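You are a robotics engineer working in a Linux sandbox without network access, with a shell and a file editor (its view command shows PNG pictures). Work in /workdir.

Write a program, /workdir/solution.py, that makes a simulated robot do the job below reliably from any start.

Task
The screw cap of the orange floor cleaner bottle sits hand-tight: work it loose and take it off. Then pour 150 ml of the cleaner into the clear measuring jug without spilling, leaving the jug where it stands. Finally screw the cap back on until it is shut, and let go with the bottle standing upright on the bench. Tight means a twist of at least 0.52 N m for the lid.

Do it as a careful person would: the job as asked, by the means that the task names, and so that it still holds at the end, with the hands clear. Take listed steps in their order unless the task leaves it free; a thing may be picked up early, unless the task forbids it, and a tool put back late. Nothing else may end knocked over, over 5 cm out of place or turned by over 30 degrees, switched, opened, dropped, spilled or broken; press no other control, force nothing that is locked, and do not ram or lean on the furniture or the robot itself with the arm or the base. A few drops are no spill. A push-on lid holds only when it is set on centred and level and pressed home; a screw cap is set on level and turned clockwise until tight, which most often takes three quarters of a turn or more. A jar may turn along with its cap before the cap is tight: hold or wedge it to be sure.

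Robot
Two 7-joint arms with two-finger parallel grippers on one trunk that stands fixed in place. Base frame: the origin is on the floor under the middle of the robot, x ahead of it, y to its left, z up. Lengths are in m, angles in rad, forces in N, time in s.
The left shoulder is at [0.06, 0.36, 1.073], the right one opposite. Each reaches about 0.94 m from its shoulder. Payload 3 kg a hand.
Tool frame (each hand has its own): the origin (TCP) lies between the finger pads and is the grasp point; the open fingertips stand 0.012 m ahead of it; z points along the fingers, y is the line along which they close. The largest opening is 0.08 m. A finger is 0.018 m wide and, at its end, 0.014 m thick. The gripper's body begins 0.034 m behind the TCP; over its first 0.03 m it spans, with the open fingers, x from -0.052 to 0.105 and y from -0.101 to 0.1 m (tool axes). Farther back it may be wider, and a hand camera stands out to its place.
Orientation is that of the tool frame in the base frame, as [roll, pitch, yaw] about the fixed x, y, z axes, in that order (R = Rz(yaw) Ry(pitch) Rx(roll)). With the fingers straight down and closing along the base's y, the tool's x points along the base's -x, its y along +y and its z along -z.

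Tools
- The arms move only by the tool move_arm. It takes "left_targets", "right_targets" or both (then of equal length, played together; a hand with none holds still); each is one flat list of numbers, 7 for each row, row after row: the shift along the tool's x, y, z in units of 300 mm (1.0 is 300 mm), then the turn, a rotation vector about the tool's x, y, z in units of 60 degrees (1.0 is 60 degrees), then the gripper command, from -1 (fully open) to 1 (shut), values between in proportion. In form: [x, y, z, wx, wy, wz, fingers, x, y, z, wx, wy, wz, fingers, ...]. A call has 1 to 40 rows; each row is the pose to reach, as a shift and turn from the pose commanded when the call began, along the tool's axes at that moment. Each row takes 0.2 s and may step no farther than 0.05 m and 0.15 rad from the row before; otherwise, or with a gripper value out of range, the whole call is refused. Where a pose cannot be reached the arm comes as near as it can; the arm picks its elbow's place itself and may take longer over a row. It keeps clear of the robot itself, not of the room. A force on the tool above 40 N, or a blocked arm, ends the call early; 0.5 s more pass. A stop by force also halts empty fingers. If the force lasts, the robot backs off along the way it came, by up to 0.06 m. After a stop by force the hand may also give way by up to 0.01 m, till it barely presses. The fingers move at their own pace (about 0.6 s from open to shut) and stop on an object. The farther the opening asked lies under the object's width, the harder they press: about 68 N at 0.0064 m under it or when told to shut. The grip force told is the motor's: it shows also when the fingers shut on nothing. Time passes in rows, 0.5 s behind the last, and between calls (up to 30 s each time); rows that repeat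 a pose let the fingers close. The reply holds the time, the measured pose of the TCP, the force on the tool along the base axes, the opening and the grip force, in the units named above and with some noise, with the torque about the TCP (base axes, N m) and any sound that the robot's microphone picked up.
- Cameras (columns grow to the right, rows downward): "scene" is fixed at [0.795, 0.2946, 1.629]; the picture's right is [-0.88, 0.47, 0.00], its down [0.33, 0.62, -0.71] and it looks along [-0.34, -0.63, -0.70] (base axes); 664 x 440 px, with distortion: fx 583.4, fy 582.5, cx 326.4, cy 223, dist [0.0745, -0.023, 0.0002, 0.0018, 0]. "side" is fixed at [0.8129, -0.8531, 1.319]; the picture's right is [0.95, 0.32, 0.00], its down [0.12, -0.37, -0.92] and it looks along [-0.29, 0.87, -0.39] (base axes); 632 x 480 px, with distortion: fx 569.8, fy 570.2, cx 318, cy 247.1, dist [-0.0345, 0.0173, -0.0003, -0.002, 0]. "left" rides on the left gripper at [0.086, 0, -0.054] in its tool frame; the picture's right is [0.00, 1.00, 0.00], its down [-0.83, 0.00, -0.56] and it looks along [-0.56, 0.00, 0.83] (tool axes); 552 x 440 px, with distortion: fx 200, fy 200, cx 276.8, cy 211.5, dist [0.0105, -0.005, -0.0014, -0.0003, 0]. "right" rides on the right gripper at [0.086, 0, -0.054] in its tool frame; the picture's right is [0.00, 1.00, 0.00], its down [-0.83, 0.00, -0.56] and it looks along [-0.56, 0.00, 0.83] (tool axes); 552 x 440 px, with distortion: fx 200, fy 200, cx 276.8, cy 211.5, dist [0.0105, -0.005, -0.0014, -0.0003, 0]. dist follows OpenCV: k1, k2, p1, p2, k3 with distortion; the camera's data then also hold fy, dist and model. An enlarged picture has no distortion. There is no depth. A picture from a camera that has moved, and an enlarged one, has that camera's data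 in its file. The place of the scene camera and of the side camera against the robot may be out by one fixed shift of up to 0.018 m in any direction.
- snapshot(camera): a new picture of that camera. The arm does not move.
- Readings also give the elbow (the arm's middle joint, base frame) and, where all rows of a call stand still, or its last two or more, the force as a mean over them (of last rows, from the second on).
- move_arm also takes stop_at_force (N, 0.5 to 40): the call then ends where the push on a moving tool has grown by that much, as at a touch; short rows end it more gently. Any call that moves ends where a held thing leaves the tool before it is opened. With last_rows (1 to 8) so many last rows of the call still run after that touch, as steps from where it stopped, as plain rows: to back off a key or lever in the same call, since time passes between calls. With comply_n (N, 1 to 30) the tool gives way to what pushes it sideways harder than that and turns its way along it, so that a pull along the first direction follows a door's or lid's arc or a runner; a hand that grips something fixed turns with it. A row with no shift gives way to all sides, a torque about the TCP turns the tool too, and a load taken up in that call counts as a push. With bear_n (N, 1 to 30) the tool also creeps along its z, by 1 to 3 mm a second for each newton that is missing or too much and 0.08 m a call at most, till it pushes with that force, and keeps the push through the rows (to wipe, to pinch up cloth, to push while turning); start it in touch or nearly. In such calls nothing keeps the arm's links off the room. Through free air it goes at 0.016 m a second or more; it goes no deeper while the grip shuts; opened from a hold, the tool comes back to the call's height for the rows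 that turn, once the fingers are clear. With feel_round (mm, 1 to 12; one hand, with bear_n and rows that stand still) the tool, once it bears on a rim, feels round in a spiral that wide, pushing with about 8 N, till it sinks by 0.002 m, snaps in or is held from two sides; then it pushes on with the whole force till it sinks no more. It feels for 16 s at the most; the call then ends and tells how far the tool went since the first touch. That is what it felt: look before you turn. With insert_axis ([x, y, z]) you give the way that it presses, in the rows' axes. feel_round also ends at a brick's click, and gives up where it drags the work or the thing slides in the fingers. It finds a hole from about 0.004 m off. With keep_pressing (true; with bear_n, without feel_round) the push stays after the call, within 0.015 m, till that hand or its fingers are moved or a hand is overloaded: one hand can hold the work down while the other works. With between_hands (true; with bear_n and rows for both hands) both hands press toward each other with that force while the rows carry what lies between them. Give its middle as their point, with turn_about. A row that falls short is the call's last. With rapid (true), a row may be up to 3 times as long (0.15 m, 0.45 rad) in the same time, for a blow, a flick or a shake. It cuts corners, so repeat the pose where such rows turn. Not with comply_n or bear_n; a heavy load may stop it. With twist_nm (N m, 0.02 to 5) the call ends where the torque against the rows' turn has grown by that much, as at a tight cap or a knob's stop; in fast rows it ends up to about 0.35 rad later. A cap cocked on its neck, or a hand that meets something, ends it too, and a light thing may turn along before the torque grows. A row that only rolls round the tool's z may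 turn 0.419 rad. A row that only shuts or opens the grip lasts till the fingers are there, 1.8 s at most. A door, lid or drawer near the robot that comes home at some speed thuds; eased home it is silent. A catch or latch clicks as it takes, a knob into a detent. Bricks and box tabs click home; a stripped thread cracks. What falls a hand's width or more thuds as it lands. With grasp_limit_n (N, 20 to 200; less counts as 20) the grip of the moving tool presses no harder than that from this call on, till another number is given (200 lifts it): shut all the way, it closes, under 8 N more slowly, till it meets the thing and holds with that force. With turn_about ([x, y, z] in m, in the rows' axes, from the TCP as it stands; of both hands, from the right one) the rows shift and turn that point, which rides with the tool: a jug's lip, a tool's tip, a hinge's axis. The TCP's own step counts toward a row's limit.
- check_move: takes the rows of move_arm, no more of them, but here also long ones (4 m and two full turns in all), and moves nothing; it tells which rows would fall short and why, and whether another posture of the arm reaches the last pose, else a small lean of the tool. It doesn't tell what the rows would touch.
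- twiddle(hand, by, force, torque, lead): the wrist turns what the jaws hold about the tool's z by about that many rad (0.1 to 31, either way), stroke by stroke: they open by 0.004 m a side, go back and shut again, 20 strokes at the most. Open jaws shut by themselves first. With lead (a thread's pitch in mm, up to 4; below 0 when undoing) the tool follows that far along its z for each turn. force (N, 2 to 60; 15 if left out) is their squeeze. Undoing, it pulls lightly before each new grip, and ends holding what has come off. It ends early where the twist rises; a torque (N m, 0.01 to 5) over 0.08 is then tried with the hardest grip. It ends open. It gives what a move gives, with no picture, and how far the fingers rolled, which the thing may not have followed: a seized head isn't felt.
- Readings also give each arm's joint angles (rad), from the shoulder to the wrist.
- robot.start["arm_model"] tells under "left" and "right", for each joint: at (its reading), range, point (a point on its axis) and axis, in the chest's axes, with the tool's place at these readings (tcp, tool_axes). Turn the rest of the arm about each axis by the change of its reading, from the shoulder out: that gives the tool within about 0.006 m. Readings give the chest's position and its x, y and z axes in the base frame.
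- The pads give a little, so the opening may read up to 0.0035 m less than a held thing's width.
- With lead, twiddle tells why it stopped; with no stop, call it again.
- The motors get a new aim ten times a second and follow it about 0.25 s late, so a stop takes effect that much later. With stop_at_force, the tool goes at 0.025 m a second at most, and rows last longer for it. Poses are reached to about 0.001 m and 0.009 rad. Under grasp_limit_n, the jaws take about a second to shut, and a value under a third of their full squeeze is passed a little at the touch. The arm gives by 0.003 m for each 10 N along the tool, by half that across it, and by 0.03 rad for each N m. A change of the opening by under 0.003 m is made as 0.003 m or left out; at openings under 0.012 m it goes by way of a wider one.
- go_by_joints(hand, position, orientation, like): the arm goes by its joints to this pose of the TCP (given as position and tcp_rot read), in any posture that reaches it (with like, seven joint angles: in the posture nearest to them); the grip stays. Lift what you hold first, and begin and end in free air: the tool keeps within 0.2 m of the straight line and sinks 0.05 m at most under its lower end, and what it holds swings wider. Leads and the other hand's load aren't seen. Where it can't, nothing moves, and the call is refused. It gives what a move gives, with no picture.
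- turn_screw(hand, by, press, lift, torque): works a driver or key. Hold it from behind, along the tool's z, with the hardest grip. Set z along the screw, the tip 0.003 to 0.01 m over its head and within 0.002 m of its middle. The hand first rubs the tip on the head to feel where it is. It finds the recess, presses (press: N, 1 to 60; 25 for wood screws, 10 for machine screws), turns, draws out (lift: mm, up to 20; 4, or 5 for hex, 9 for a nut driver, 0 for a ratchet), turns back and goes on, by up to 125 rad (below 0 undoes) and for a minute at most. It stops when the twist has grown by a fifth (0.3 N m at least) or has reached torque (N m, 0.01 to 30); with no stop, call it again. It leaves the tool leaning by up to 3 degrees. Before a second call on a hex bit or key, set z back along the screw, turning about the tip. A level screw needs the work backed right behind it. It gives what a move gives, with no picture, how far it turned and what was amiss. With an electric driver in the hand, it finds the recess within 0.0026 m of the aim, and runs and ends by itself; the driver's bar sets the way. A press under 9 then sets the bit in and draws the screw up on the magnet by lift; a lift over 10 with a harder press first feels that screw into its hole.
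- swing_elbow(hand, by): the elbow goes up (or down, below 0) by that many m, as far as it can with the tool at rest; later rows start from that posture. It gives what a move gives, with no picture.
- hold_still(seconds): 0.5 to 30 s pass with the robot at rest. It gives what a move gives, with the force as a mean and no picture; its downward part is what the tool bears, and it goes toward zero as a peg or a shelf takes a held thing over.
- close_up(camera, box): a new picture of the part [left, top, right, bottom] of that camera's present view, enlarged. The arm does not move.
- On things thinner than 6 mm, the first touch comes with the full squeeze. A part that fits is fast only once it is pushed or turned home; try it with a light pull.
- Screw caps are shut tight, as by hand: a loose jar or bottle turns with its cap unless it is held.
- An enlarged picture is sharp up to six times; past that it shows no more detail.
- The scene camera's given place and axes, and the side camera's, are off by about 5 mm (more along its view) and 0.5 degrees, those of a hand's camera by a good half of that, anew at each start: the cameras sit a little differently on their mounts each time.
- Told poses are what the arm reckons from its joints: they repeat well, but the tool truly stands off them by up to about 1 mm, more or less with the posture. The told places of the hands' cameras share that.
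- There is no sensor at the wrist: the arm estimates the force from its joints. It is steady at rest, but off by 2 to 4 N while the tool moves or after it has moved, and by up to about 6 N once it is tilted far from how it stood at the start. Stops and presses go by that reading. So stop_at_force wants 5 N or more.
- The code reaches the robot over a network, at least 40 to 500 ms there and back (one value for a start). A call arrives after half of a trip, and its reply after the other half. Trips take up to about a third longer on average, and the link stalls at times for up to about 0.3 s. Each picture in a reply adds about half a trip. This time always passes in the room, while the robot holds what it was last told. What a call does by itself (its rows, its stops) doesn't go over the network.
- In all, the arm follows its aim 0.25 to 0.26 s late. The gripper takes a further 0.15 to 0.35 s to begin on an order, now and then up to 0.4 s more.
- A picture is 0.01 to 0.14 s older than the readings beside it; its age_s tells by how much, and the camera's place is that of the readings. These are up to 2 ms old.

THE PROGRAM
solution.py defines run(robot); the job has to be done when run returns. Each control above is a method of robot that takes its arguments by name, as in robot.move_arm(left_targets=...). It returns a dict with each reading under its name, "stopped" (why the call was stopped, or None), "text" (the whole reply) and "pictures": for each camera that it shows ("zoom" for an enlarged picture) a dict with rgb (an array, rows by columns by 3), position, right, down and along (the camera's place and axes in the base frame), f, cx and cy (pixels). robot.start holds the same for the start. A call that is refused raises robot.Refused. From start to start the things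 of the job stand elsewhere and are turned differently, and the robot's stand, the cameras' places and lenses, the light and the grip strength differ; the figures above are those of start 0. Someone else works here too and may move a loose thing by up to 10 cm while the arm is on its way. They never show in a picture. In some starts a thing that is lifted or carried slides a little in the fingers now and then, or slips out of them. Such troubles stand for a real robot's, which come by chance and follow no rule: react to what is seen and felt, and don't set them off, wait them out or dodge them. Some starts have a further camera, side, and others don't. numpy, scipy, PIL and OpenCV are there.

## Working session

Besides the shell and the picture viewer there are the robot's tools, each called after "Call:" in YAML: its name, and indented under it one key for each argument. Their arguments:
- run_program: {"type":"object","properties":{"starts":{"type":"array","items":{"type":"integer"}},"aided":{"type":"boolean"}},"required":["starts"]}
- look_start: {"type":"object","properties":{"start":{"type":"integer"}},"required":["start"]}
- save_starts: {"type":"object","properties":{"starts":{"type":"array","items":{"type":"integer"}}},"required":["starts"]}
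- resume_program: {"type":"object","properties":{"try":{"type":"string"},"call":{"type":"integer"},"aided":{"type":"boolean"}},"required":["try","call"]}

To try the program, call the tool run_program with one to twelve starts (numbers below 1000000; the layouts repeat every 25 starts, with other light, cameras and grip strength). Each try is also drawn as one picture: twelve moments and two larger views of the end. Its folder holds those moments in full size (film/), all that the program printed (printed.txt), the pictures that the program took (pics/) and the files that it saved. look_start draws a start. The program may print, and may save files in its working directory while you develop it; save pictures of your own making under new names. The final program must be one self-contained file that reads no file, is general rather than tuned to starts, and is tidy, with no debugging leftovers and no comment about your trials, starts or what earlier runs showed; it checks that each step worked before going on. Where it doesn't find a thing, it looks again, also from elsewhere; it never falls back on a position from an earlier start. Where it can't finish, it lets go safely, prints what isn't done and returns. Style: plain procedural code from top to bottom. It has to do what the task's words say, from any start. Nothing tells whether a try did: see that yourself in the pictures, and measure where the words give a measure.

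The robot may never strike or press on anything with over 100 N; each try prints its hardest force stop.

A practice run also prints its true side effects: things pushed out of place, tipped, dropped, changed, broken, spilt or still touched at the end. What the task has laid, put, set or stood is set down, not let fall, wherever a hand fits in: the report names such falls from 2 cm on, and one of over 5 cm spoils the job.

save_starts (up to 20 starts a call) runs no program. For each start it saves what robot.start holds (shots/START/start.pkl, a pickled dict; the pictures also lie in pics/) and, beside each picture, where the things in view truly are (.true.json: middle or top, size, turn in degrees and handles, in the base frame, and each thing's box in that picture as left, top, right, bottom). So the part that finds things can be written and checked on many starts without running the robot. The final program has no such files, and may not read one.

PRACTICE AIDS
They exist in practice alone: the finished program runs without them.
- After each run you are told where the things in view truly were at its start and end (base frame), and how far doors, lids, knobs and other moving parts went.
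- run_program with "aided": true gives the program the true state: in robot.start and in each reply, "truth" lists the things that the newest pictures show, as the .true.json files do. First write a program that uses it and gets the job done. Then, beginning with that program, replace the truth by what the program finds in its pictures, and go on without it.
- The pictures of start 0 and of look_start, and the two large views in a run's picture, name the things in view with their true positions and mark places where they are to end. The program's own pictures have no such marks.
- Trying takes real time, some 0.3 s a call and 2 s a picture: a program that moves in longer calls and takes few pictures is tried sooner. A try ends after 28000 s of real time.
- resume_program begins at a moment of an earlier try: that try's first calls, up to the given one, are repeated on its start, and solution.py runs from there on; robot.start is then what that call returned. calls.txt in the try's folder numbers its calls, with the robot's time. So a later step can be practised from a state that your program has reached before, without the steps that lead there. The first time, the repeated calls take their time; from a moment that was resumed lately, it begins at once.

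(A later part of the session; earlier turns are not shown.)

View /workdir/v/a.png

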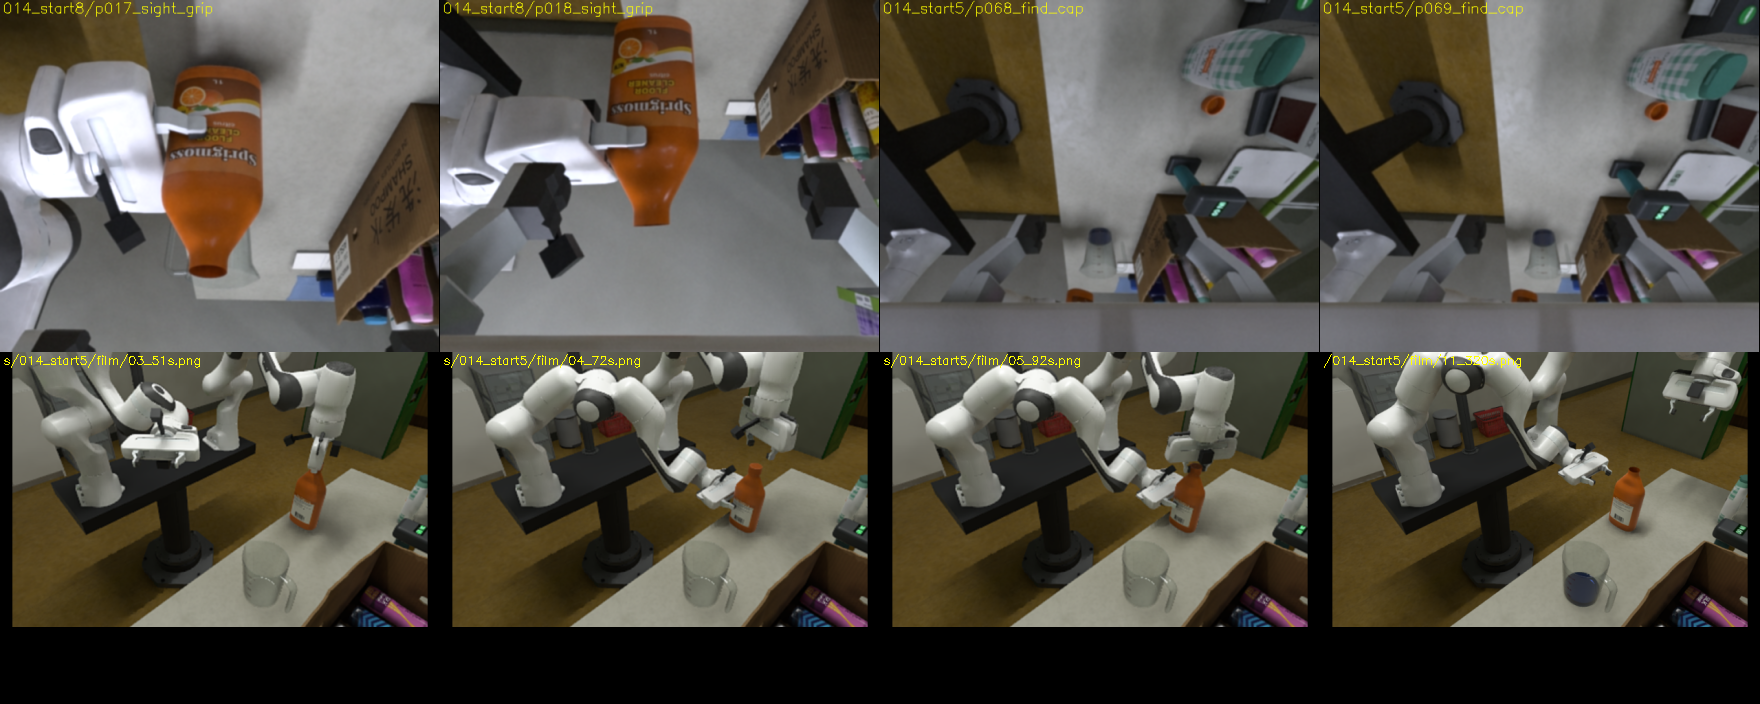

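```bash
cd /workdir && ls && cat src/a_head.py src/b_move.py
```

```text
__pycache__
build.sh
c1.py
cal1.py
cal2.py
data.py
e1.py
e2.py
e3.py
e4.py
e5.py
e6.py
geo.py
jug1.py
k2.py
kin.py
lib0.py
liq1.py
m1.py
mont.py
mounts.pkl
off.py
pics
runs
shots
show.sh
sm.py
sm.sh
solution.py
src
start0
t1.py
tab.py
v
vw.py
"""Unscrew the floor cleaner's cap, pour 150 ml into the measuring jug, screw the cap back on.

The left hand stands the bottle near the bench's front edge and works the cap. The right hand
holds the bottle and pours, while the left hand's camera reads the level in the jug.
Things are found by fitting their known shapes to the hand cameras' pictures.
"""
import cv2
import numpy as np
from scipy.ndimage import map_coordinates
from scipy.spatial.transform import Rotation

DOSE_ML = 150.0
TIGHT_NM = 0.8
BENCH_Z = 0.76
UP = np.array([0.0, 0.0, 1.0])
DOWN = np.pi / 2
OPEN, SHUT = -1.0, 1.0
LEFT_SHOULDER = np.array([0.06, 0.36, BENCH_Z])
RIGHT_SHOULDER = np.array([0.06, -0.36, BENCH_Z])

# The things of the job. A profile's rows are height, two half widths and squareness.
BODY_PROFILE = [(0.0, 0.0445, 0.0257, 2.56), (0.006, 0.0493, 0.0306, 2.56), (0.152, 0.0493, 0.0306, 2.56),
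                (0.16, 0.0486, 0.0303, 2.55), (0.168, 0.0464, 0.0295, 2.53), (0.18, 0.0399, 0.0268, 2.45),
                (0.21, 0.0226, 0.0195, 2.18), (0.217, 0.018, 0.0173, 2.05), (0.224, 0.0168, 0.0168, 2)]
NECK_PROFILE = [(0.234, 0.0168, 0.0168, 2)]
CAP_PROFILE = [(0.0008, 0.0195, 0.0195, 2), (0.0233, 0.0187, 0.0187, 2)]
CAP_SEAT_Z, CAP_H = 0.228, 0.024    # the shut cap's lower rim over the bench, and its height
LIP = np.array([0.0, 0.017, 0.245])  # where the cleaner leaves the bottle, in the bottle's axes
JUG_H, JUG_FOOT_R, JUG_RIM_R = 0.145, 0.0485, 0.059
JUG_FLOOR_Z, JUG_FLOOR_R, JUG_TAPER = 0.003, 0.0474, 0.07

# Where the hands take hold, and what they read when they have.
CAP_GRIP_Z = 0.0142                 # over the cap's lower rim
BODY_GRIP = np.array([-0.023, 0.0, 0.10])
BODY_GRIP_PITCH = 0.07
CAP_SPOT = np.array([0.05, 0.19, 0.0])  # where the cap waits, from the bottle
CAP_WIDTHS, BODY_WIDTHS = (0.034, 0.043), (0.052, 0.066)

AIM = {}                            # hand: its pose, as (position, axes)
FINGERS = {}                        # hand: gripper value last commanded
CAMERA = {}                         # hand: its camera's lens, mount and colour cast


class Trouble(Exception):
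    """A step that could not be done."""


# ---------------------------------------------------------------- poses and moves

def turn(vector):
    return Rotation.from_rotvec(vector).as_matrix()


def turn_between(a, b):
    """Rotation vector from axes a to axes b, in the axes a."""
    return Rotation.from_matrix(a.T @ b).as_rotvec()


def chain(a, b):
    """The pose b, given in the frame of pose a, in the frame that a is given in."""
    return a[0] + a[1] @ b[0], a[1] @ b[1]


def inverse(pose):
    return -pose[1].T @ pose[0], pose[1].T


def ahead(heading):
    return np.array([np.cos(heading), np.sin(heading), 0.0])


def heading_of(vector):
    return float(np.arctan2(vector[1], vector[0]))


def above(place, height=0.0):
    return np.array([place[0], place[1], BENCH_Z + height])


def apart(a, b):
    """Level distance between two places."""
    return float(np.hypot(a[0] - b[0], a[1] - b[1]))


def upright(place, yaw=0.0, height=0.0):
    return above(place, height), turn(yaw * UP)


def yaw_of(pose):
    return heading_of(pose[1][:, 0])


def lean_of(pose):
    return float(np.arccos(np.clip(pose[1][2, 2], -1, 1)))


def tool_axes(heading, pitch, roll=0.0):
    """Fingers toward heading and pitch below the level; without roll the camera is beneath."""
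    level = np.array([[0.0, 0.0, 1.0], [0.0, 1.0, 0.0], [-1.0, 0.0, 0.0]])
    return turn(heading * UP) @ turn([0.0, pitch, 0.0]) @ level @ turn(roll * UP)


def read_pose(reply, hand):
    AIM[hand] = (np.array(reply[hand + "_position"]),
                 Rotation.from_euler("xyz", reply[hand + "_tcp_rot"]).as_matrix())
    log(hand, reply)  #DEV
    return reply


def play(robot, hand, poses, **options):
    """Run through the poses, one row each; ends at the first stop."""
    for first in range(0, len(poses), 40):
        origin, axes = AIM[hand]
        rows = [np.r_[axes.T @ (p - origin) / 0.3, turn_between(axes, r) / (np.pi / 3), FINGERS[hand]]
                for p, r in poses[first:first + 40]]
        reply = read_pose(robot.move_arm(**{hand + "_targets": np.concatenate(rows).tolist()}, **options), hand)
        if reply["stopped"]:
            break
    return reply


def line(start, goal, step, swing):
    """Poses from start to goal that begin and end gently."""
    spin = turn_between(start[1], goal[1])
    count = int(np.ceil(1.5 * max(np.linalg.norm(goal[0] - start[0]) / step, np.linalg.norm(spin) / swing)))
    shares = np.linspace(0.0, 1.0, max(count, 1) + 1)[1:]
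    return [(start[0] + s * (goal[0] - start[0]), start[1] @ turn(s * spin))
            for s in shares ** 2 * (3 - 2 * shares)]


def move(robot, hand, position, axes=None, step=0.03, swing=0.12, **options):
    goal = (np.array(position, float), AIM[hand][1] if axes is None else axes)
    return play(robot, hand, line(AIM[hand], goal, step, swing), **options)


def travel(robot, hand, position, axes=None, step=0.04, swing=0.13):
    """A move through free air that has to arrive."""
    axes = AIM[hand][1] if axes is None else axes
    for _ in range(4):
        reply = move(robot, hand, position, axes, step, swing)
        if "force" in (reply["stopped"] or ""):
            raise Trouble(f"the {hand} hand met something on its way")
        if np.linalg.norm(AIM[hand][0] - position) < 0.004 and np.linalg.norm(turn_between(AIM[hand][1], axes)) < 0.03:
            return reply
    raise Trouble(f"the {hand} hand does not reach {np.round(position, 2)}")


def rise(robot, hand, height, **pace):
    """Straight up to that height over the bench, if the hand is lower."""
    if AIM[hand][0][2] < BENCH_Z + height - 0.003:
        travel(robot, hand, above(AIM[hand][0], height), **pace)


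def feel_down(robot, hand, depth, force):
    """Lower the hand till it or its load meets something; tells whether it did."""
    return "force" in (move(robot, hand, AIM[hand][0] - depth * UP, step=0.003, stop_at_force=force)["stopped"] or "")


def set_fingers(robot, hand, value):
    """Open or shut the hand where it is; gives the opening."""
    FINGERS[hand] = value
    return play(robot, hand, [AIM[hand]])[hand + "_width"]


def holds(robot, hand, widths):
    return widths[0] < set_fingers(robot, hand, SHUT) < widths[1]
```

```bash
cd /workdir && cat src/c_see.py src/d_find.py
```

```text
# ---------------------------------------------------------------- pictures

def project(view, points):
    ray = np.asarray(points, float) - view["position"]
    depth = np.maximum(ray @ view["axes"][:, 2], 0.01)
    return view["centre"] + view["f"] * (ray @ view["axes"][:, :2]) / depth[..., None]


def remounted(view, error):
    """The view from a camera that sits off its told place by a shift and a turn, in its own axes."""
    return dict(view, position=view["position"] + view["axes"] @ error[:3], axes=view["axes"] @ turn(error[3:]))


def as_view(picture):
    return dict(position=np.array(picture["position"]), f=picture["f"], centre=np.array([picture["cx"], picture["cy"]]),
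                axes=np.array([picture["right"], picture["down"], picture["along"]]).T)


def learn_camera(robot, hand):
    """Note the camera's lens and mount, and its colour cast on the grey bench under it."""
    picture = robot.snapshot(camera=hand)["pictures"][hand]
    view = as_view(picture)
    size = np.array(picture["rgb"].shape[1::-1])
    bench = np.clip(project(view, grid([0.73, view["position"][1]], [0.07, 0.22], 0.01)), 0, size - 1).astype(int)
    position, axes = chain(inverse(AIM[hand]), (view["position"], view["axes"]))
    CAMERA[hand] = dict(view, position=position, axes=axes, size=size, error=np.zeros(6),
                        white=np.median(picture["rgb"][bench[:, 1], bench[:, 0]], axis=0).astype(np.float32))


def look(robot, hand, point=None, radius=None):
    """A picture of the hand's camera: all of its view, or enlarged to radius around point."""
    camera = CAMERA[hand]
    middle = half = camera["size"] / 2
    if point is not None:
        local = AIM[hand][1].T @ (point - AIM[hand][0])
        depth = max((local - camera["position"]) @ camera["axes"][:, 2], 0.05)
        half = half * np.clip(camera["f"] * radius / depth / half[1], 1 / 6, 1)
        middle = np.clip(project(camera, local), half, camera["size"] - half)
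    reply = robot.close_up(camera=hand, box=np.round(np.r_[middle - half, middle + half]).astype(int).tolist())
    picture = reply["pictures"]["zoom"]
    note(reply, hand)  #DEV
    colour = cv2.GaussianBlur(picture["rgb"].astype(np.float32), (0, 0), 1) / camera["white"]
    return remounted(dict(as_view(picture), colour=colour), camera["error"])


def grid(middle, span, step):
    """Places on the bench up to span from middle."""
    xs, ys = (np.arange(-s, s + step / 2, step) for s in np.broadcast_to(span, 2))
    return np.stack(np.meshgrid(middle[0] + xs, middle[1] + ys, [BENCH_Z]), -1).reshape(-1, 3)


def sample(image, pixels, outside=0.0):
    """The image's values between its pixels."""
    flat = pixels.reshape(-1, 2).T[::-1]
    return map_coordinates(image, flat, order=1, cval=outside).reshape(pixels.shape[:-1])


def orangeness(view):
    """Near 0.7 on the bottle and its cap, under 0.4 on cardboard and floor, 0 on what is grey or pink."""
    red, green, blue = np.moveaxis(view["colour"], -1, 0) + 0.02
    return np.clip(np.log(red / green) - 2 * np.maximum(np.log(blue / green), 0), 0, 0.7)


# ---------------------------------------------------------------- outlines

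def rings(profile):
    """A solid as a stack of rings."""
    angle = np.linspace(0, 2 * np.pi, 48, endpoint=False)
    z, a, b, power = np.asarray(profile, float).T[..., None]
    size = (np.abs(np.cos(angle)) ** power + np.abs(np.sin(angle)) ** power) ** (-1 / power)
    return np.stack([a * size * np.cos(angle), b * size * np.sin(angle), z + 0 * size], -1)


OPEN_BOTTLE = rings(BODY_PROFILE + NECK_PROFILE)
CAP = rings(CAP_PROFILE)
SHUT_BOTTLE = np.concatenate([rings(BODY_PROFILE), CAP[:1] * 0.87 + CAP_SEAT_Z * UP, CAP + CAP_SEAT_Z * UP])


def outline(view, solid):
    """Marks on the solid's outline in the view, each between two of its points, with outward normals."""
    height, width = view["colour"].shape[:2]
    flat = project(view, solid.reshape(-1, 3))
    count = solid.shape[1]
    cover = np.zeros((height, width), np.uint8)
    sides = []
    for first in range(0, len(flat) - count, count):
        hull = first + cv2.convexHull(flat[first:first + 2 * count].astype(np.float32), returnPoints=False)[:, 0]
        cv2.fillConvexPoly(cover, np.round(flat[hull] * 16).astype(np.int32), 1, shift=4)
        sides.append(np.c_[hull, np.roll(hull, -1)])
    sides = np.concatenate(sides)
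    along = flat[sides[:, 1]] - flat[sides[:, 0]]
    length = np.linalg.norm(along, axis=1) + 1e-9
    marks = np.minimum(np.ceil(length / 5), 80).astype(int)
    side = np.repeat(np.arange(len(sides)), marks)
    share = np.concatenate([(np.arange(n) + 0.5) / n for n in marks])[:, None]
    normal = (along[side] / length[side, None]) @ [[0, -1], [1, 0]]
    pixel = flat[sides[side, 0]] + share * along[side]
    free = sample(cover.astype(np.float32), pixel + 2 * normal, outside=1.0) < 0.5
    return sides[side[free]], share[free], normal[free], np.minimum(length / marks, 5)[side[free]]


def marks_on(solid, sides, share):
    points = solid.reshape(-1, 3)
    return (1 - share) * points[sides[:, 0]] + share * points[sides[:, 1]]


def steepest_drop(image, pixel, normal, reach):
    """How far along each normal the image drops most steeply, and by how much."""
    steps = np.arange(-np.ceil(reach) - 3, np.ceil(reach) + 4)
    profile = sample(image, pixel[:, None] + steps[:, None] * normal[:, None], outside=np.nan)
    drop = np.nan_to_num(profile[:, :-4] - profile[:, 4:])
    best = 1 + np.argmax(drop[:, 1:-1] * (1 - 0.3 * (steps[3:-3] / steps[-3]) ** 2), axis=1)
    before, peak, after = (drop[np.arange(len(best)), best + k] for k in (-1, 0, 1))
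    fine = np.clip(0.5 * (after - before) / np.maximum(2 * peak - before - after, 1e-6), -1, 1)
    return steps[2:-2][best] + fine, peak


def fit_outline(views, images, scene, guess, spread, reach, least_drop=0.12):
    """Fit values so that a solid's outline lies where the images drop.

    scene(values, view) gives the view as corrected and the solid. spread is how far each value may
    plausibly lie from its guess, reach how far off the outline may be at first (m).
    Gives the values and the share of the outline that was confirmed.
    """
    guess, spread = np.array(guess, float), np.maximum(spread, 1e-7)
    values = guess.copy()
    for reach in np.geomspace(reach, 0.0015, 7):
        found = []
        for view, image in zip(views, images):
            seen, solid = scene(values, view)
            sides, share, normal, length = outline(seen, solid)
            points = marks_on(solid, sides, share)
            pixel = project(seen, points)
            size = np.linalg.norm(points - seen["position"], axis=1) / seen["f"]
            offset, drop = steepest_drop(image, pixel, normal, max(reach / np.median(np.r_[size, 0.001]), 2.5))
            found.append((view, sides, share, normal, pixel + offset[:, None] * normal, size, length, drop))
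        size, length, drop = (np.concatenate([part[k] for part in found]) for k in (5, 6, 7))
        if (drop > least_drop).sum() < 10:
            return guess, 0.0

        def misfit(trial):
            gaps = []
            for view, sides, share, normal, target, *_ in found:
                seen, solid = scene(trial, view)
                gaps.append(((project(seen, marks_on(solid, sides, share)) - target) * normal).sum(1))
            return np.concatenate(gaps) * size

        slope = np.stack([misfit(values + 0.01 * step) for step in np.diag(spread)], 1)
        slope = (slope - misfit(values)[:, None]) / 0.01
        slack = np.maximum(reach / 3, size)
        for _ in range(5):
            gap = misfit(values)
            weight = (drop > least_drop) * length / 20 / (slack ** 2 + gap ** 2)
            values += spread * np.linalg.solve(slope.T @ (weight[:, None] * slope) + np.eye(len(values)),
                                               (guess - values) / spread - slope.T @ (weight * gap))
    confirmed = (drop > least_drop) & (np.abs(misfit(values)) < 2 * slack)
    return values, float(length[confirmed].sum() / length.sum())


def fit_pose(views, solid, pose, shift, swing, reach, pivot=(0.0, 0.0, 0.0), mount=0.0):
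    """Fit the pose of an orange solid, which may be off by shift and by swing about pivot, in its own axes.

    mount lets the camera's place be fitted too. Gives the pose, the share of the outline that was
    confirmed, and the camera's error.
    """
    def posed(values):
        spin = turn(values[3:6])
        return chain(pose, (values[:3] + pivot - spin @ pivot, spin))

    def scene(values, view):
        position, axes = posed(values)
        return remounted(view, values[6:]), solid @ axes.T + position

    spread = np.r_[np.broadcast_to(shift, 3), np.broadcast_to(swing, 3), mount * np.repeat([0.003, 0.004], 3)]
    values, share = fit_outline(views, [orangeness(view) for view in views], scene, np.zeros(12), spread, reach)
    return posed(values), share, values[6:]


# ---------------------------------------------------------------- the things in a picture

def front_edge(view):
    """The x where the yellow floor gives way to the grey bench."""
    xs = np.arange(0.45, 0.76, 0.002)
    red, _, blue = np.moveaxis(view["colour"], -1, 0) + 0.02
    yellow = [np.median(sample(1 - blue / red, project(view, grid([x, -0.15], [0, 0.3], 0.01)))) for x in xs]
    return float(xs[2:-2][np.argmax(np.subtract(yellow[:-4], yellow[4:]))])


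def spot_jug(view, places, slack):
    """Of the places, the one where faint edges best follow a jug's rim, foot and sides; and how well."""
    grey = np.log(view["colour"].mean(2) + 0.05)
    slope = (cv2.Sobel(grey, -1, 1, 0) + 1j * cv2.Sobel(grey, -1, 0, 1)) ** 2
    blur = max(1.2, slack * view["f"] / np.linalg.norm(places.mean(0) - view["position"]))
    cos, sin, power = (cv2.GaussianBlur(part, (0, 0), blur) for part in (slope.real, slope.imag, np.abs(slope)))
    power += 2 * np.percentile(power, 30)
    power[cv2.dilate(orangeness(view), np.ones((5, 5))) > 0.25] = np.inf

    angle = np.linspace(0, 2 * np.pi, 32, endpoint=False)
    circle = np.c_[np.cos(angle), np.sin(angle), 0 * angle]
    foot, rim = JUG_FOOT_R * circle, JUG_RIM_R * circle + JUG_H * UP
    points = [places[:, None] + foot, places[:, None] + rim]
    tangents = [np.broadcast_to(np.cross(UP, circle), points[0].shape)] * 2
    eye = view["position"] - places
    cone = JUG_FOOT_R + (JUG_RIM_R - JUG_FOOT_R) * eye[:, 2] / JUG_H
    spread = np.arccos(np.minimum(cone / (np.hypot(eye[:, 0], eye[:, 1]) + 1e-6), 1))
    for side in (-spread, spread):
        bearing = np.arctan2(eye[:, 1], eye[:, 0]) + side
        out = np.c_[np.cos(bearing), np.sin(bearing), 0 * bearing][:, None]
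        rise = (JUG_RIM_R - JUG_FOOT_R) * out + JUG_H * UP
        points.append(places[:, None] + JUG_FOOT_R * out + np.linspace(0.05, 0.95, 12)[:, None] * rise)
        tangents.append(np.broadcast_to(rise / JUG_H, points[-1].shape))
    points, tangents = np.concatenate(points, 1), np.concatenate(tangents, 1)
    pixels = project(view, points)
    way = 2 * np.angle((project(view, points + 0.001 * tangents) - pixels) @ [1, 1j])
    score = -(sample(cos / power, pixels) * np.cos(way) + sample(sin / power, pixels) * np.sin(way)).mean(1)
    return places[score.argmax()], float(score.max())


def spot_bottle(view, places):
    """Of the places, the one where orange fills a standing bottle's middle and ends at its cap; and how well."""
    orange = np.clip((orangeness(view) - 0.35) / 0.25, 0, 1)
    inside = sample(orange, project(view, places[:, None] + np.linspace(0.01, 0.245, 24)[:, None] * UP))
    top = places + (CAP_SEAT_Z + CAP_H / 2) * UP
    sight = top - view["position"]
    across = np.cross(sight, UP)
    beyond = np.cross(across, sight)
    across, beyond = (v / (np.linalg.norm(v, axis=1, keepdims=True) + 1e-9) for v in (across, beyond))
    around = top[:, None] + 0.031 * np.stack([across, -across, beyond], 1)
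    cap = top[:, None] + 0.012 * np.stack([across, -across, beyond], 1)
    score = (0.3 * inside[:, :16].mean(1) + 0.4 * inside[:, 16:].mean(1)
             + 0.3 * (sample(orange, project(view, cap)) - sample(orange, project(view, around))).mean(1))
    return places[score.argmax()], float(score.max())


def spot_cap(view, places):
    """Of the places, the one where a patch of orange has the cap's size; and how well."""
    orange = np.clip((orangeness(view) - 0.3) / 0.25, 0, 1)
    angle = np.linspace(0, 2 * np.pi, 12, endpoint=False)
    circle = np.c_[np.cos(angle), np.sin(angle), 0 * angle] @ view["axes"].T
    middle = places[:, None] + 0.014 * UP
    score = (sample(orange, project(view, middle + 0.011 * circle)).mean(1)
             - sample(orange, project(view, middle + 0.029 * circle)).mean(1))
    return places[score.argmax()], float(score.max())


def fit_standing(view, solid, guesses, reach):
    """The best fit of a thing that stands on the bench, from any of the guessed poses."""
    fits = [fit_pose([view], solid, guess, [reach, reach, 0.002], [0, 0, 0.5], reach) for guess in guesses]
    pose, share, _ = max(fits, key=lambda fit: fit[1])
    return upright(pose[0], (yaw_of(pose) + np.pi / 2) % np.pi - np.pi / 2), share


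def liquid(jug, depth):
    top = JUG_FLOOR_R + JUG_TAPER * depth
    return rings([(0, JUG_FLOOR_R, JUG_FLOOR_R, 2), (depth, top, top, 2)]) + jug + JUG_FLOOR_Z * UP


def millilitres(depth):
    flare = JUG_TAPER * depth
    return 1e6 * np.pi * depth * (JUG_FLOOR_R ** 2 + JUG_FLOOR_R * flare + flare ** 2 / 3)


def read_jug(view, empty, jug):
    """How much the jug holds (ml), by what has grown dark since the picture of it empty."""
    dark = np.log((empty["colour"][..., 0] + 0.02) / (view["colour"][..., 0] + 0.02))
    dark = np.clip(dark - np.median(dark), 0, 0.6)
    blue = np.log((view["colour"][..., 2] + 0.02) / (empty["colour"][..., 2] + 0.02))
    wet = (dark > 0.25) & (dark + blue - np.median(blue) > 0.1)
    depths = np.arange(0.0, 0.05, 0.002)
    areas = []
    for depth in depths:
        cover = np.zeros(dark.shape, np.uint8)
        cv2.fillConvexPoly(cover, cv2.convexHull(project(view, liquid(jug, depth).reshape(-1, 3)).astype(np.int32)), 1)
        areas.append((cover.sum(), dark[cover > 0].sum() - 0.25 * cover.sum(), wet[cover > 0].sum()))
    area, gain, wet_area = np.array(areas, float).T
    if wet_area[-1] < 0.5 * area[0] and gain.max() < 0.1 * area[0]:
        return 25 * wet_area[-1] / area[0]
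    guess = [*jug, max(depths[gain.argmax()], 0.004)]
    values, share = fit_outline([view], [dark], lambda values, view: (view, liquid(values[:3], values[3])),
                                guess, [0.008, 0.008, 0.004, 0.008], 0.006)
    log("level", guess[3], values[:3] - jug, values[3], share, millilitres(values[3]))  #DEV
    return millilitres(max(values[3], 0.002))
```

```bash
cd /workdir && cat src/e_job.py | head -420
```

```text
# ---------------------------------------------------------------- finding the things

def bench_places(edge, step):
    return grid([edge + 0.18, 0.0], [0.17, 0.62], step)


def sight_jug(robot, hand, guess):
    """The jug's place from a close look around guess, or None."""
    view = look(robot, hand, above(guess, JUG_H / 2), 0.14)
    place, _ = spot_jug(view, grid(guess, 0.024, 0.003), 0.002)
    place, score = spot_jug(view, grid(place, 0.004, 0.001), 0.001)
    log("jug", place, score, off("jug", place))  #DEV
    return place if score > 0.42 else None


def find_jug(robot, hand, edge, viewpoints):
    for viewpoint in viewpoints:
        travel(robot, hand, *viewpoint)
        view = look(robot, hand)
        places = bench_places(edge, 0.005)
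        for _ in range(3):
            guess, score = spot_jug(view, places, 0.003)
            log("jug?", guess, score)  #DEV
            place = sight_jug(robot, hand, guess)
            if place is not None:
                return place
            places = places[np.linalg.norm(places - guess, axis=1) > 0.04]
    raise Trouble("the jug is not to be seen")


def sight_bottle(robot, bottle, solid=SHUT_BOTTLE):
    """The standing bottle's pose from a close look where it should be, or None."""
    view = look(robot, "left", above(bottle[0], 0.17), 0.14)
    pose, share = fit_standing(view, solid, [bottle], 0.012)
    log("bottle", pose[0], yaw_of(pose), share, off("bottle", pose))  #DEV
    return pose if share > 0.6 else None


def find_bottle(robot, edge):
    """Look for the standing bottle from where the left hand is, then from other places."""
    for y in (None, 0.22, 0.45, 0.02):
        if y is not None:
            rise(robot, "left", 0.36)
            travel(robot, "left", [0.58, y, 1.2], tool_axes(0.0, 1.4))
        guess, score = spot_bottle(look(robot, "left"), bench_places(edge, 0.006))
        log("bottle?", guess, score)  #DEV
        if score > 0.5:
            view = look(robot, "left", above(guess, 0.14), 0.2)
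            pose, share = fit_standing(view, SHUT_BOTTLE, [upright(guess, k * np.pi / 4) for k in range(4)], 0.02)
            log("bottle", pose[0], yaw_of(pose), share, off("bottle", pose))  #DEV
            if share > 0.65:
                return pose
    raise Trouble("the bottle is not to be seen standing on the bench")


def find_cap(robot, edge, guess):
    """Look for the cap on the bench, from over where it should be and then from other places."""
    for place, heading in ((guess, -1.5), ([edge + 0.12, 0.3], -1.5), ([edge + 0.05, 0.1], 0.0), ([edge, 0.1], 1.2)):
        rise(robot, "left", 0.31)
        travel(robot, "left", above(place, 0.33), tool_axes(heading, DOWN))
        seen, score = spot_cap(look(robot, "left"), bench_places(edge, 0.004))
        log("cap?", seen, score)  #DEV
        if score > 0.7:
            return seen
    raise Trouble("the cap is not to be seen on the bench")


def sight_cap(robot, guess):
    """The place of the cap standing on the bench, from a close look, or None."""
    pose, share = fit_standing(look(robot, "left", above(guess, CAP_H / 2), 0.06), CAP, [upright(guess)], 0.012)
    log("cap", pose[0], share, off("cap", pose))  #DEV
    return pose[0] if share > 0.75 else None


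def seat_of(bottle):
    return bottle[0] + CAP_SEAT_Z * bottle[1][:, 2]


def look_from_both_sides(robot, seat):
    views = []
    rise(robot, "left", 0.31)
    for heading in (1.2, -1.2):
        travel(robot, "left", above(seat, 0.31), tool_axes(heading, DOWN))
        views.append(look(robot, "left", above(seat, 0.195), 0.1))
    return views


def fit_neck(views, bottle, solid):
    """The bottle's pose, exact at its neck, and the error of the camera's mount, which two sides give away."""
    pose, share, error = fit_pose(views, solid, bottle, [0.006, 0.006, 0.0003], [0.008, 0.008, 0.1], 0.008,
                                  pivot=CAP_SEAT_Z * UP, mount=1.0)
    log("neck", seat_of(pose), lean_of(pose), share, error, off("bottle", pose))  #DEV
    if share < 0.5:
        raise Trouble("the bottle's neck is not where it should be")
    return pose, error


def fit_cap_on_neck(views, seat):
    """The middle of the cap's lower rim, if the cap is on the neck or rests on its mouth; else None."""
    pose, share, _ = max((fit_pose(views, CAP, (seat + lift * UP, np.eye(3)), 0.005, 0.0, 0.007)
                          for lift in (0.001, 0.02)), key=lambda fit: fit[1])
    log("onneck", pose[0], share, off("cap", pose))  #DEV
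    return pose[0] if share > 0.5 and pose[0][2] > seat[2] - 0.004 else None


def survey(robot):
    """Look the bench over; gives its front edge, the jug's place and the bottle's pose."""
    for hand in ("right", "left") if AIM["left"][0][1] > 0.2 else ("left", "right"):
        travel(robot, hand, [0.6, 0.22 if hand == "left" else -0.25, 1.2], tool_axes(0.0, 1.4))
        learn_camera(robot, hand)
    edge = front_edge(look(robot, "right"))
    log("edge", edge)  #DEV
    jug = find_jug(robot, "right", edge, [([x, y, 1.2], tool_axes(0.0, 1.4))
                                          for x, y in ((0.6, -0.25), (0.68, -0.05), (0.68, -0.45))])
    return edge, jug, find_bottle(robot, edge)


# ---------------------------------------------------------------- the bottle

def turn_right_hand_level(robot):
    """Bring the right arm into the posture, fingers level and camera up, in which it can pour."""
    travel(robot, "right", [0.6, -0.25, 1.2], tool_axes(0.0, 1.4))
    angles = Rotation.from_matrix(tool_axes(-0.8, BODY_GRIP_PITCH, np.pi)).as_euler("xyz")
    reply = read_pose(robot.go_by_joints(hand="right", position=[0.55, -0.35, 1.12], orientation=angles.tolist(),
                                         like=[1.0, 0.6, -0.8, 2.1, -1.6, 0.95, -0.5]), "right")
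    if reply["stopped"]:
        raise Trouble(f"the right arm was stopped: {reply['stopped']}")


def station_for(edge, jug):
    """Where both hands reach the bottle, clear of the jug."""
    return above([edge + 0.085, np.clip(jug[1] + 0.3, 0.1, 0.23)])


def cap_grasp(bottle):
    """The left hand's pose on the shut cap; the farther off it is, the more the hand leans."""
    out = bottle[0] - LEFT_SHOULDER
    pitch = np.interp(np.linalg.norm(out), [0.745, 0.746, 0.8, 0.85, 0.9, 0.93], np.radians([90, 80, 70, 57, 42, 33]))
    return above(bottle[0], CAP_SEAT_Z + CAP_H / 2 + 0.001), tool_axes(heading_of(out), pitch)


def draw_back(robot, hand, distance):
    position, axes = AIM[hand]
    travel(robot, hand, position - distance * axes[:, 2] + 0.3 * distance * np.hypot(*axes[:2, 2]) * UP, step=0.02)


def take_by_cap(robot, bottle):
    """Shut the left hand on the cap, looking on the way. Gives the bottle's pose, or None with the hand clear."""
    for distance in (0.09, 0.045):
        position, axes = cap_grasp(bottle)
        hover = position - distance * axes[:, 2] + 0.3 * distance * np.hypot(*axes[:2, 2]) * UP
        if distance > 0.05:
            rise(robot, "left", 0.34)
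            travel(robot, "left", above(hover, max(0.34, hover[2] - BENCH_Z)), axes)
        travel(robot, "left", hover, axes)
        bottle = sight_bottle(robot, bottle)
        if bottle is None:
            return None
    position, _ = cap_grasp(bottle)
    if not move(robot, "left", position, step=0.008, stop_at_force=8)["stopped"]:
        seen = sight_bottle(robot, bottle)
        if seen is not None and apart(seen[0], position) < 0.008 and holds(robot, "left", CAP_WIDTHS):
            return seen
    set_fingers(robot, "left", OPEN)
    draw_back(robot, "left", 0.08)
    return None


def carry_by_cap(robot, bottle, station):
    """Carry the bottle just over the bench to the station, turn it as far as the wrist allows, and let go."""
    turnable = np.pi if AIM["left"][1][2, 2] < -0.99 else 0.4
    yaw = yaw_of(bottle)
    goals = [upright(bottle[0], yaw, 0.013), upright([bottle[0][0], max(bottle[0][1], station[1])], yaw, 0.013),
             upright(station, yaw, 0.013), upright(station, yaw - np.clip(yaw, -turnable, turnable), 0.013)]
    grip = chain(inverse(bottle), AIM["left"])
    for goal in goals:
        if move(robot, "left", *chain(goal, grip), step=0.015)["stopped"]:
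            break
    else:
        feel_down(robot, "left", 0.018, 6)
    bottle = chain(AIM["left"], inverse(grip))
    set_fingers(robot, "left", OPEN)
    draw_back(robot, "left", 0.08)
    return upright(bottle[0], yaw_of(bottle))


def body_grasp(bottle):
    return chain(bottle, (BODY_GRIP, tool_axes(0.0, BODY_GRIP_PITCH, np.pi)))


def still_there(robot, bottle):
    seen = sight_bottle(robot, bottle)
    return seen is not None and apart(seen[0], bottle[0]) < 0.006


def take_by_body(robot, bottle):
    """Shut the right hand on the bottle's flat sides, the left watching. Tells whether it holds it."""
    position, axes = body_grasp(bottle)
    back = -ahead(yaw_of(bottle))
    travel(robot, "right", position + 0.17 * back + 0.15 * UP, axes)
    travel(robot, "right", position + 0.08 * back)
    if (still_there(robot, bottle) and not move(robot, "right", position, step=0.01, stop_at_force=8)["stopped"]
            and still_there(robot, bottle) and holds(robot, "right", BODY_WIDTHS)):
        return True
    set_fingers(robot, "right", OPEN)
    travel(robot, "right", position + 0.09 * back, step=0.02)
    travel(robot, "right", position + 0.17 * back + 0.15 * UP)
    return False


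def secure_bottle(robot, edge, jug, bottle):
    """Stand the bottle at the station and take it in the right hand; gives its pose."""
    station = station_for(edge, jug)
    for _ in range(10):
        if apart(bottle[0], station) < 0.02 and abs(yaw_of(bottle)) < 0.15:
            rise(robot, "left", 0.31)
            travel(robot, "left", above(bottle[0], 0.31), tool_axes(1.2, DOWN))
            bottle = sight_bottle(robot, bottle)
            if bottle is not None and take_by_body(robot, bottle):
                return bottle
            bottle = None
        else:
            bottle = take_by_cap(robot, bottle)
            if bottle is not None:
                bottle = sight_bottle(robot, carry_by_cap(robot, bottle, station))
        if bottle is None:
            bottle = find_bottle(robot, edge)
    raise Trouble("the bottle could not be brought into the right hand")


def sight_grip(robot, grip):
    """The right hand's pose in the open bottle's frame, as the left camera sees it now; it may have slid."""
    bottle = chain(AIM["right"], inverse(grip))
    view = look(robot, "left", chain(bottle, (0.13 * UP, np.eye(3)))[0], 0.18)
    pose, share, _ = max((fit_pose([view], OPEN_BOTTLE, chain(bottle, (-slid * UP, np.eye(3))), [0.005, 0.001, 0.01],
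                                   [0.005, 0.1, 0.02], 0.015, pivot=grip[0]) for slid in (0.0, 0.02)),
                         key=lambda fit: fit[1])
    log("grip", chain(inverse(pose), AIM["right"])[0], turn_between(bottle[1], pose[1]), share, off("held", pose))  #DEV
    if share < 0.45:
        raise Trouble("the bottle is not to be seen in the right hand")
    return chain(inverse(pose), AIM["right"])


def stand_by(robot, station):
    """The left hand to where it sees the bottle's flat side at the station."""
    rise(robot, "left", 0.34)
    travel(robot, "left", above(station + [0.02, 0.22, 0.0], 0.36), tool_axes(-1.5, 1.1))


def grip_anew(robot, bottle):
    """Let the bottle settle on the bench and take it again; gives its pose."""
    set_fingers(robot, "right", OPEN)
    travel(robot, "right", *body_grasp(bottle), step=0.01, swing=0.05)
    seen = sight_bottle(robot, bottle, OPEN_BOTTLE)
    if seen is None:
        raise Trouble("the bottle does not stand between the right hand's fingers")
    travel(robot, "right", *body_grasp(seen), step=0.01, swing=0.05)
    if not holds(robot, "right", BODY_WIDTHS):
        raise Trouble("the right hand finds no bottle")
    return seen


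def lift_bottle(robot, bottle):
    """Lift the open bottle higher than the jug; gives the hand's pose in the bottle's frame."""
    stand_by(robot, bottle[0])
    for _ in range(4):
        rest = AIM["right"]
        grip = sight_grip(robot, chain(inverse(bottle), rest))
        move(robot, "right", rest[0] + 0.016 * UP, step=0.005)
        if holds(robot, "right", BODY_WIDTHS) and np.linalg.norm(sight_grip(robot, grip)[0] - grip[0]) < 0.006:
            travel(robot, "right", rest[0] + 0.185 * UP, step=0.025)
            return sight_grip(robot, grip)
        feel_down(robot, "right", 0.018, 8)
        bottle = grip_anew(robot, bottle)
    raise Trouble("the bottle keeps sliding out of the right hand")


def stand_bottle(robot, grip, station):
    """Set the open bottle down at the station and hold it there; gives its pose."""
    stand_by(robot, station)
    for height in (0.185, 0.05, 0.012):
        travel(robot, "right", *chain(upright(station, 0.0, height), grip), step=0.025)
        grip = sight_grip(robot, grip)
    if not feel_down(robot, "right", 0.025, 8):
        raise Trouble("the bottle does not meet the bench")
    return grip_anew(robot, upright(chain(AIM["right"], inverse(grip))[0]))


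# ---------------------------------------------------------------- the cap

def twiddle(robot, **how):
    """Turn the cap stroke by stroke; tells why that ended."""
    return read_pose(robot.twiddle(hand="left", force=30, **how), "left")["stopped"] or ""


def unwind(robot):
    """Roll the left wrist, fingers down, back to the middle of its range."""
    roll = robot.hold_still(seconds=0.5)["left_joint angles"][6]
    position, axes = AIM["left"]
    shares = np.linspace(0, 1, int(abs(roll) / 0.13) + 2)[1:]
    play(robot, "left", [(position, axes @ turn(share * roll * UP)) for share in shares])


def reach_round_cap(robot, rim):
    """Lower the open left hand round the cap on the bottle; tells whether it got there."""
    travel(robot, "left", rim + 0.055 * UP, tool_axes(-0.6, DOWN))
    return not move(robot, "left", rim + CAP_GRIP_Z * UP, step=0.008, stop_at_force=8)["stopped"]


def grip_cap(robot, rim):
    return reach_round_cap(robot, rim) and holds(robot, "left", CAP_WIDTHS)


def leave_cap(robot):
    """Open the left hand over the bottle and take it up."""
    set_fingers(robot, "left", OPEN)
    rise(robot, "left", 0.31, step=0.02)
    unwind(robot)


def study_cap(robot, bottle):
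    """Calibrate the left camera on the shut cap, from far and near; gives the bottle's pose and the cap's rim."""
    views = look_from_both_sides(robot, seat_of(bottle))
    bottle, _ = fit_neck(views, bottle, SHUT_BOTTLE)
    reach_round_cap(robot, seat_of(bottle))
    near = look(robot, "left", above(bottle[0], 0.22), 0.06)
    bottle, CAMERA["left"]["error"] = fit_neck(views + [near], bottle, SHUT_BOTTLE)
    rim = fit_cap_on_neck([remounted(view, CAMERA["left"]["error"]) for view in views], seat_of(bottle))
    if rim is None:
        raise Trouble("the cap is not to be seen on the bottle")
    return bottle, rim


def unscrew(robot, rim):
    """Work the cap loose and lift it off the neck; tells whether the hand still has it."""
    for _ in range(4):
        if grip_cap(robot, rim):
            move(robot, "left", AIM["left"][0], AIM["left"][1] @ turn(-0.7 * UP), swing=0.08)
            if ("come off" in twiddle(robot, by=-14, lead=-3) and holds(robot, "left", CAP_WIDTHS)
                    and carry_cap(robot, above(rim, 0.275), step=0.006)):
                unwind(robot)
                return True
        leave_cap(robot)
        rim = fit_cap_on_neck(look_from_both_sides(robot, rim), above(rim, CAP_SEAT_Z))
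        if rim is None:
            return False
    raise Trouble("the cap does not come off")


def carry_cap(robot, position, axes=None, step=0.03):
    """Tells whether the cap arrived in the hand; if not, the hand is left open."""
    if not move(robot, "left", position, axes, step)["stopped"] and holds(robot, "left", CAP_WIDTHS):
        return True
    set_fingers(robot, "left", OPEN)
    return False


def lay_cap(robot, spot):
    """Set the cap down on the bench."""
    if (carry_cap(robot, above(spot, AIM["left"][0][2] - BENCH_Z), tool_axes(-1.5, DOWN))
            and carry_cap(robot, above(spot, 0.04))):
        feel_down(robot, "left", 0.028, 5)
        set_fingers(robot, "left", OPEN)
    rise(robot, "left", 0.1)


def pick_cap(robot, guess):
    """Take the cap up from the bench; tells whether the hand has it."""
    rise(robot, "left", 0.31)
    travel(robot, "left", above(guess, 0.31), tool_axes(-1.5, DOWN))
    travel(robot, "left", above(guess, 0.09))
    place = sight_cap(robot, guess)
    if place is None:
        return False
    travel(robot, "left", above(place, 0.045))
    place = sight_cap(robot, place)
    if place is None:
        return False
    move(robot, "left", above(place, CAP_GRIP_Z), step=0.006, stop_at_force=8)
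    set_fingers(robot, "left", SHUT)
    return carry_cap(robot, above(place, 0.04), step=0.01)


def set_cap_on(robot, seat):
    """Carry the cap to the neck and slide it on, centred and level, however it lies in the fingers."""
    if not carry_cap(robot, above(AIM["left"][0], 0.285)):
        return
    for _ in range(3):
        if not carry_cap(robot, above(seat, 0.285), tool_axes(-0.6, DOWN)):
            return
        cap = (AIM["left"][0] - CAP_GRIP_Z * UP, turn(-0.6 * UP))
        cap, share, _ = fit_pose([look(robot, "left", cap[0] + 0.008 * UP, 0.05)], CAP, cap, [0.003, 0.0003, 0.004],
                                 [0.005, 0.15, 0], 0.008, pivot=CAP_GRIP_Z * UP)
        log("inhand", cap[0] - AIM["left"][0], lean_of(cap), share, off("cap", cap))  #DEV
        grip = chain(inverse(cap), AIM["left"])
        on_neck = chain(upright(seat, yaw_of(cap), CAP_SEAT_Z), grip)
        if not carry_cap(robot, on_neck[0] + 0.028 * UP, on_neck[1], step=0.005):
            return
        feel_down(robot, "left", 0.03, 6)
        if AIM["left"][0][2] > on_neck[0][2] + 0.008:
            log("ONRIM")  #DEV
            play(robot, "left", [AIM["left"]] * 2, bear_n=8, feel_round=4)
        if AIM["left"][0][2] < on_neck[0][2] + 0.008:
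            return
        move(robot, "left", above(AIM["left"][0], 0.285), step=0.01)
    raise Trouble("the cap does not slide onto the neck")


def fetch_cap(robot, edge, jug, grip, bottle, cap):
    """Find the cap on the bench and take it up, with the bottle standing; gives the bottle's pose and the cap's place.

    bottle is None while it is in the air. A cap that lies too near its station is first laid aside.
    """
    station = station_for(edge, jug)
    for _ in range(6):
        cap = find_cap(robot, edge, cap)
        if cap[1] < station[1] + 0.125:
            if bottle is not None:
                grip, bottle = lift_bottle(robot, bottle), None
                travel(robot, "right", *chain(tipped(jug, 0), grip), step=0.025)
```

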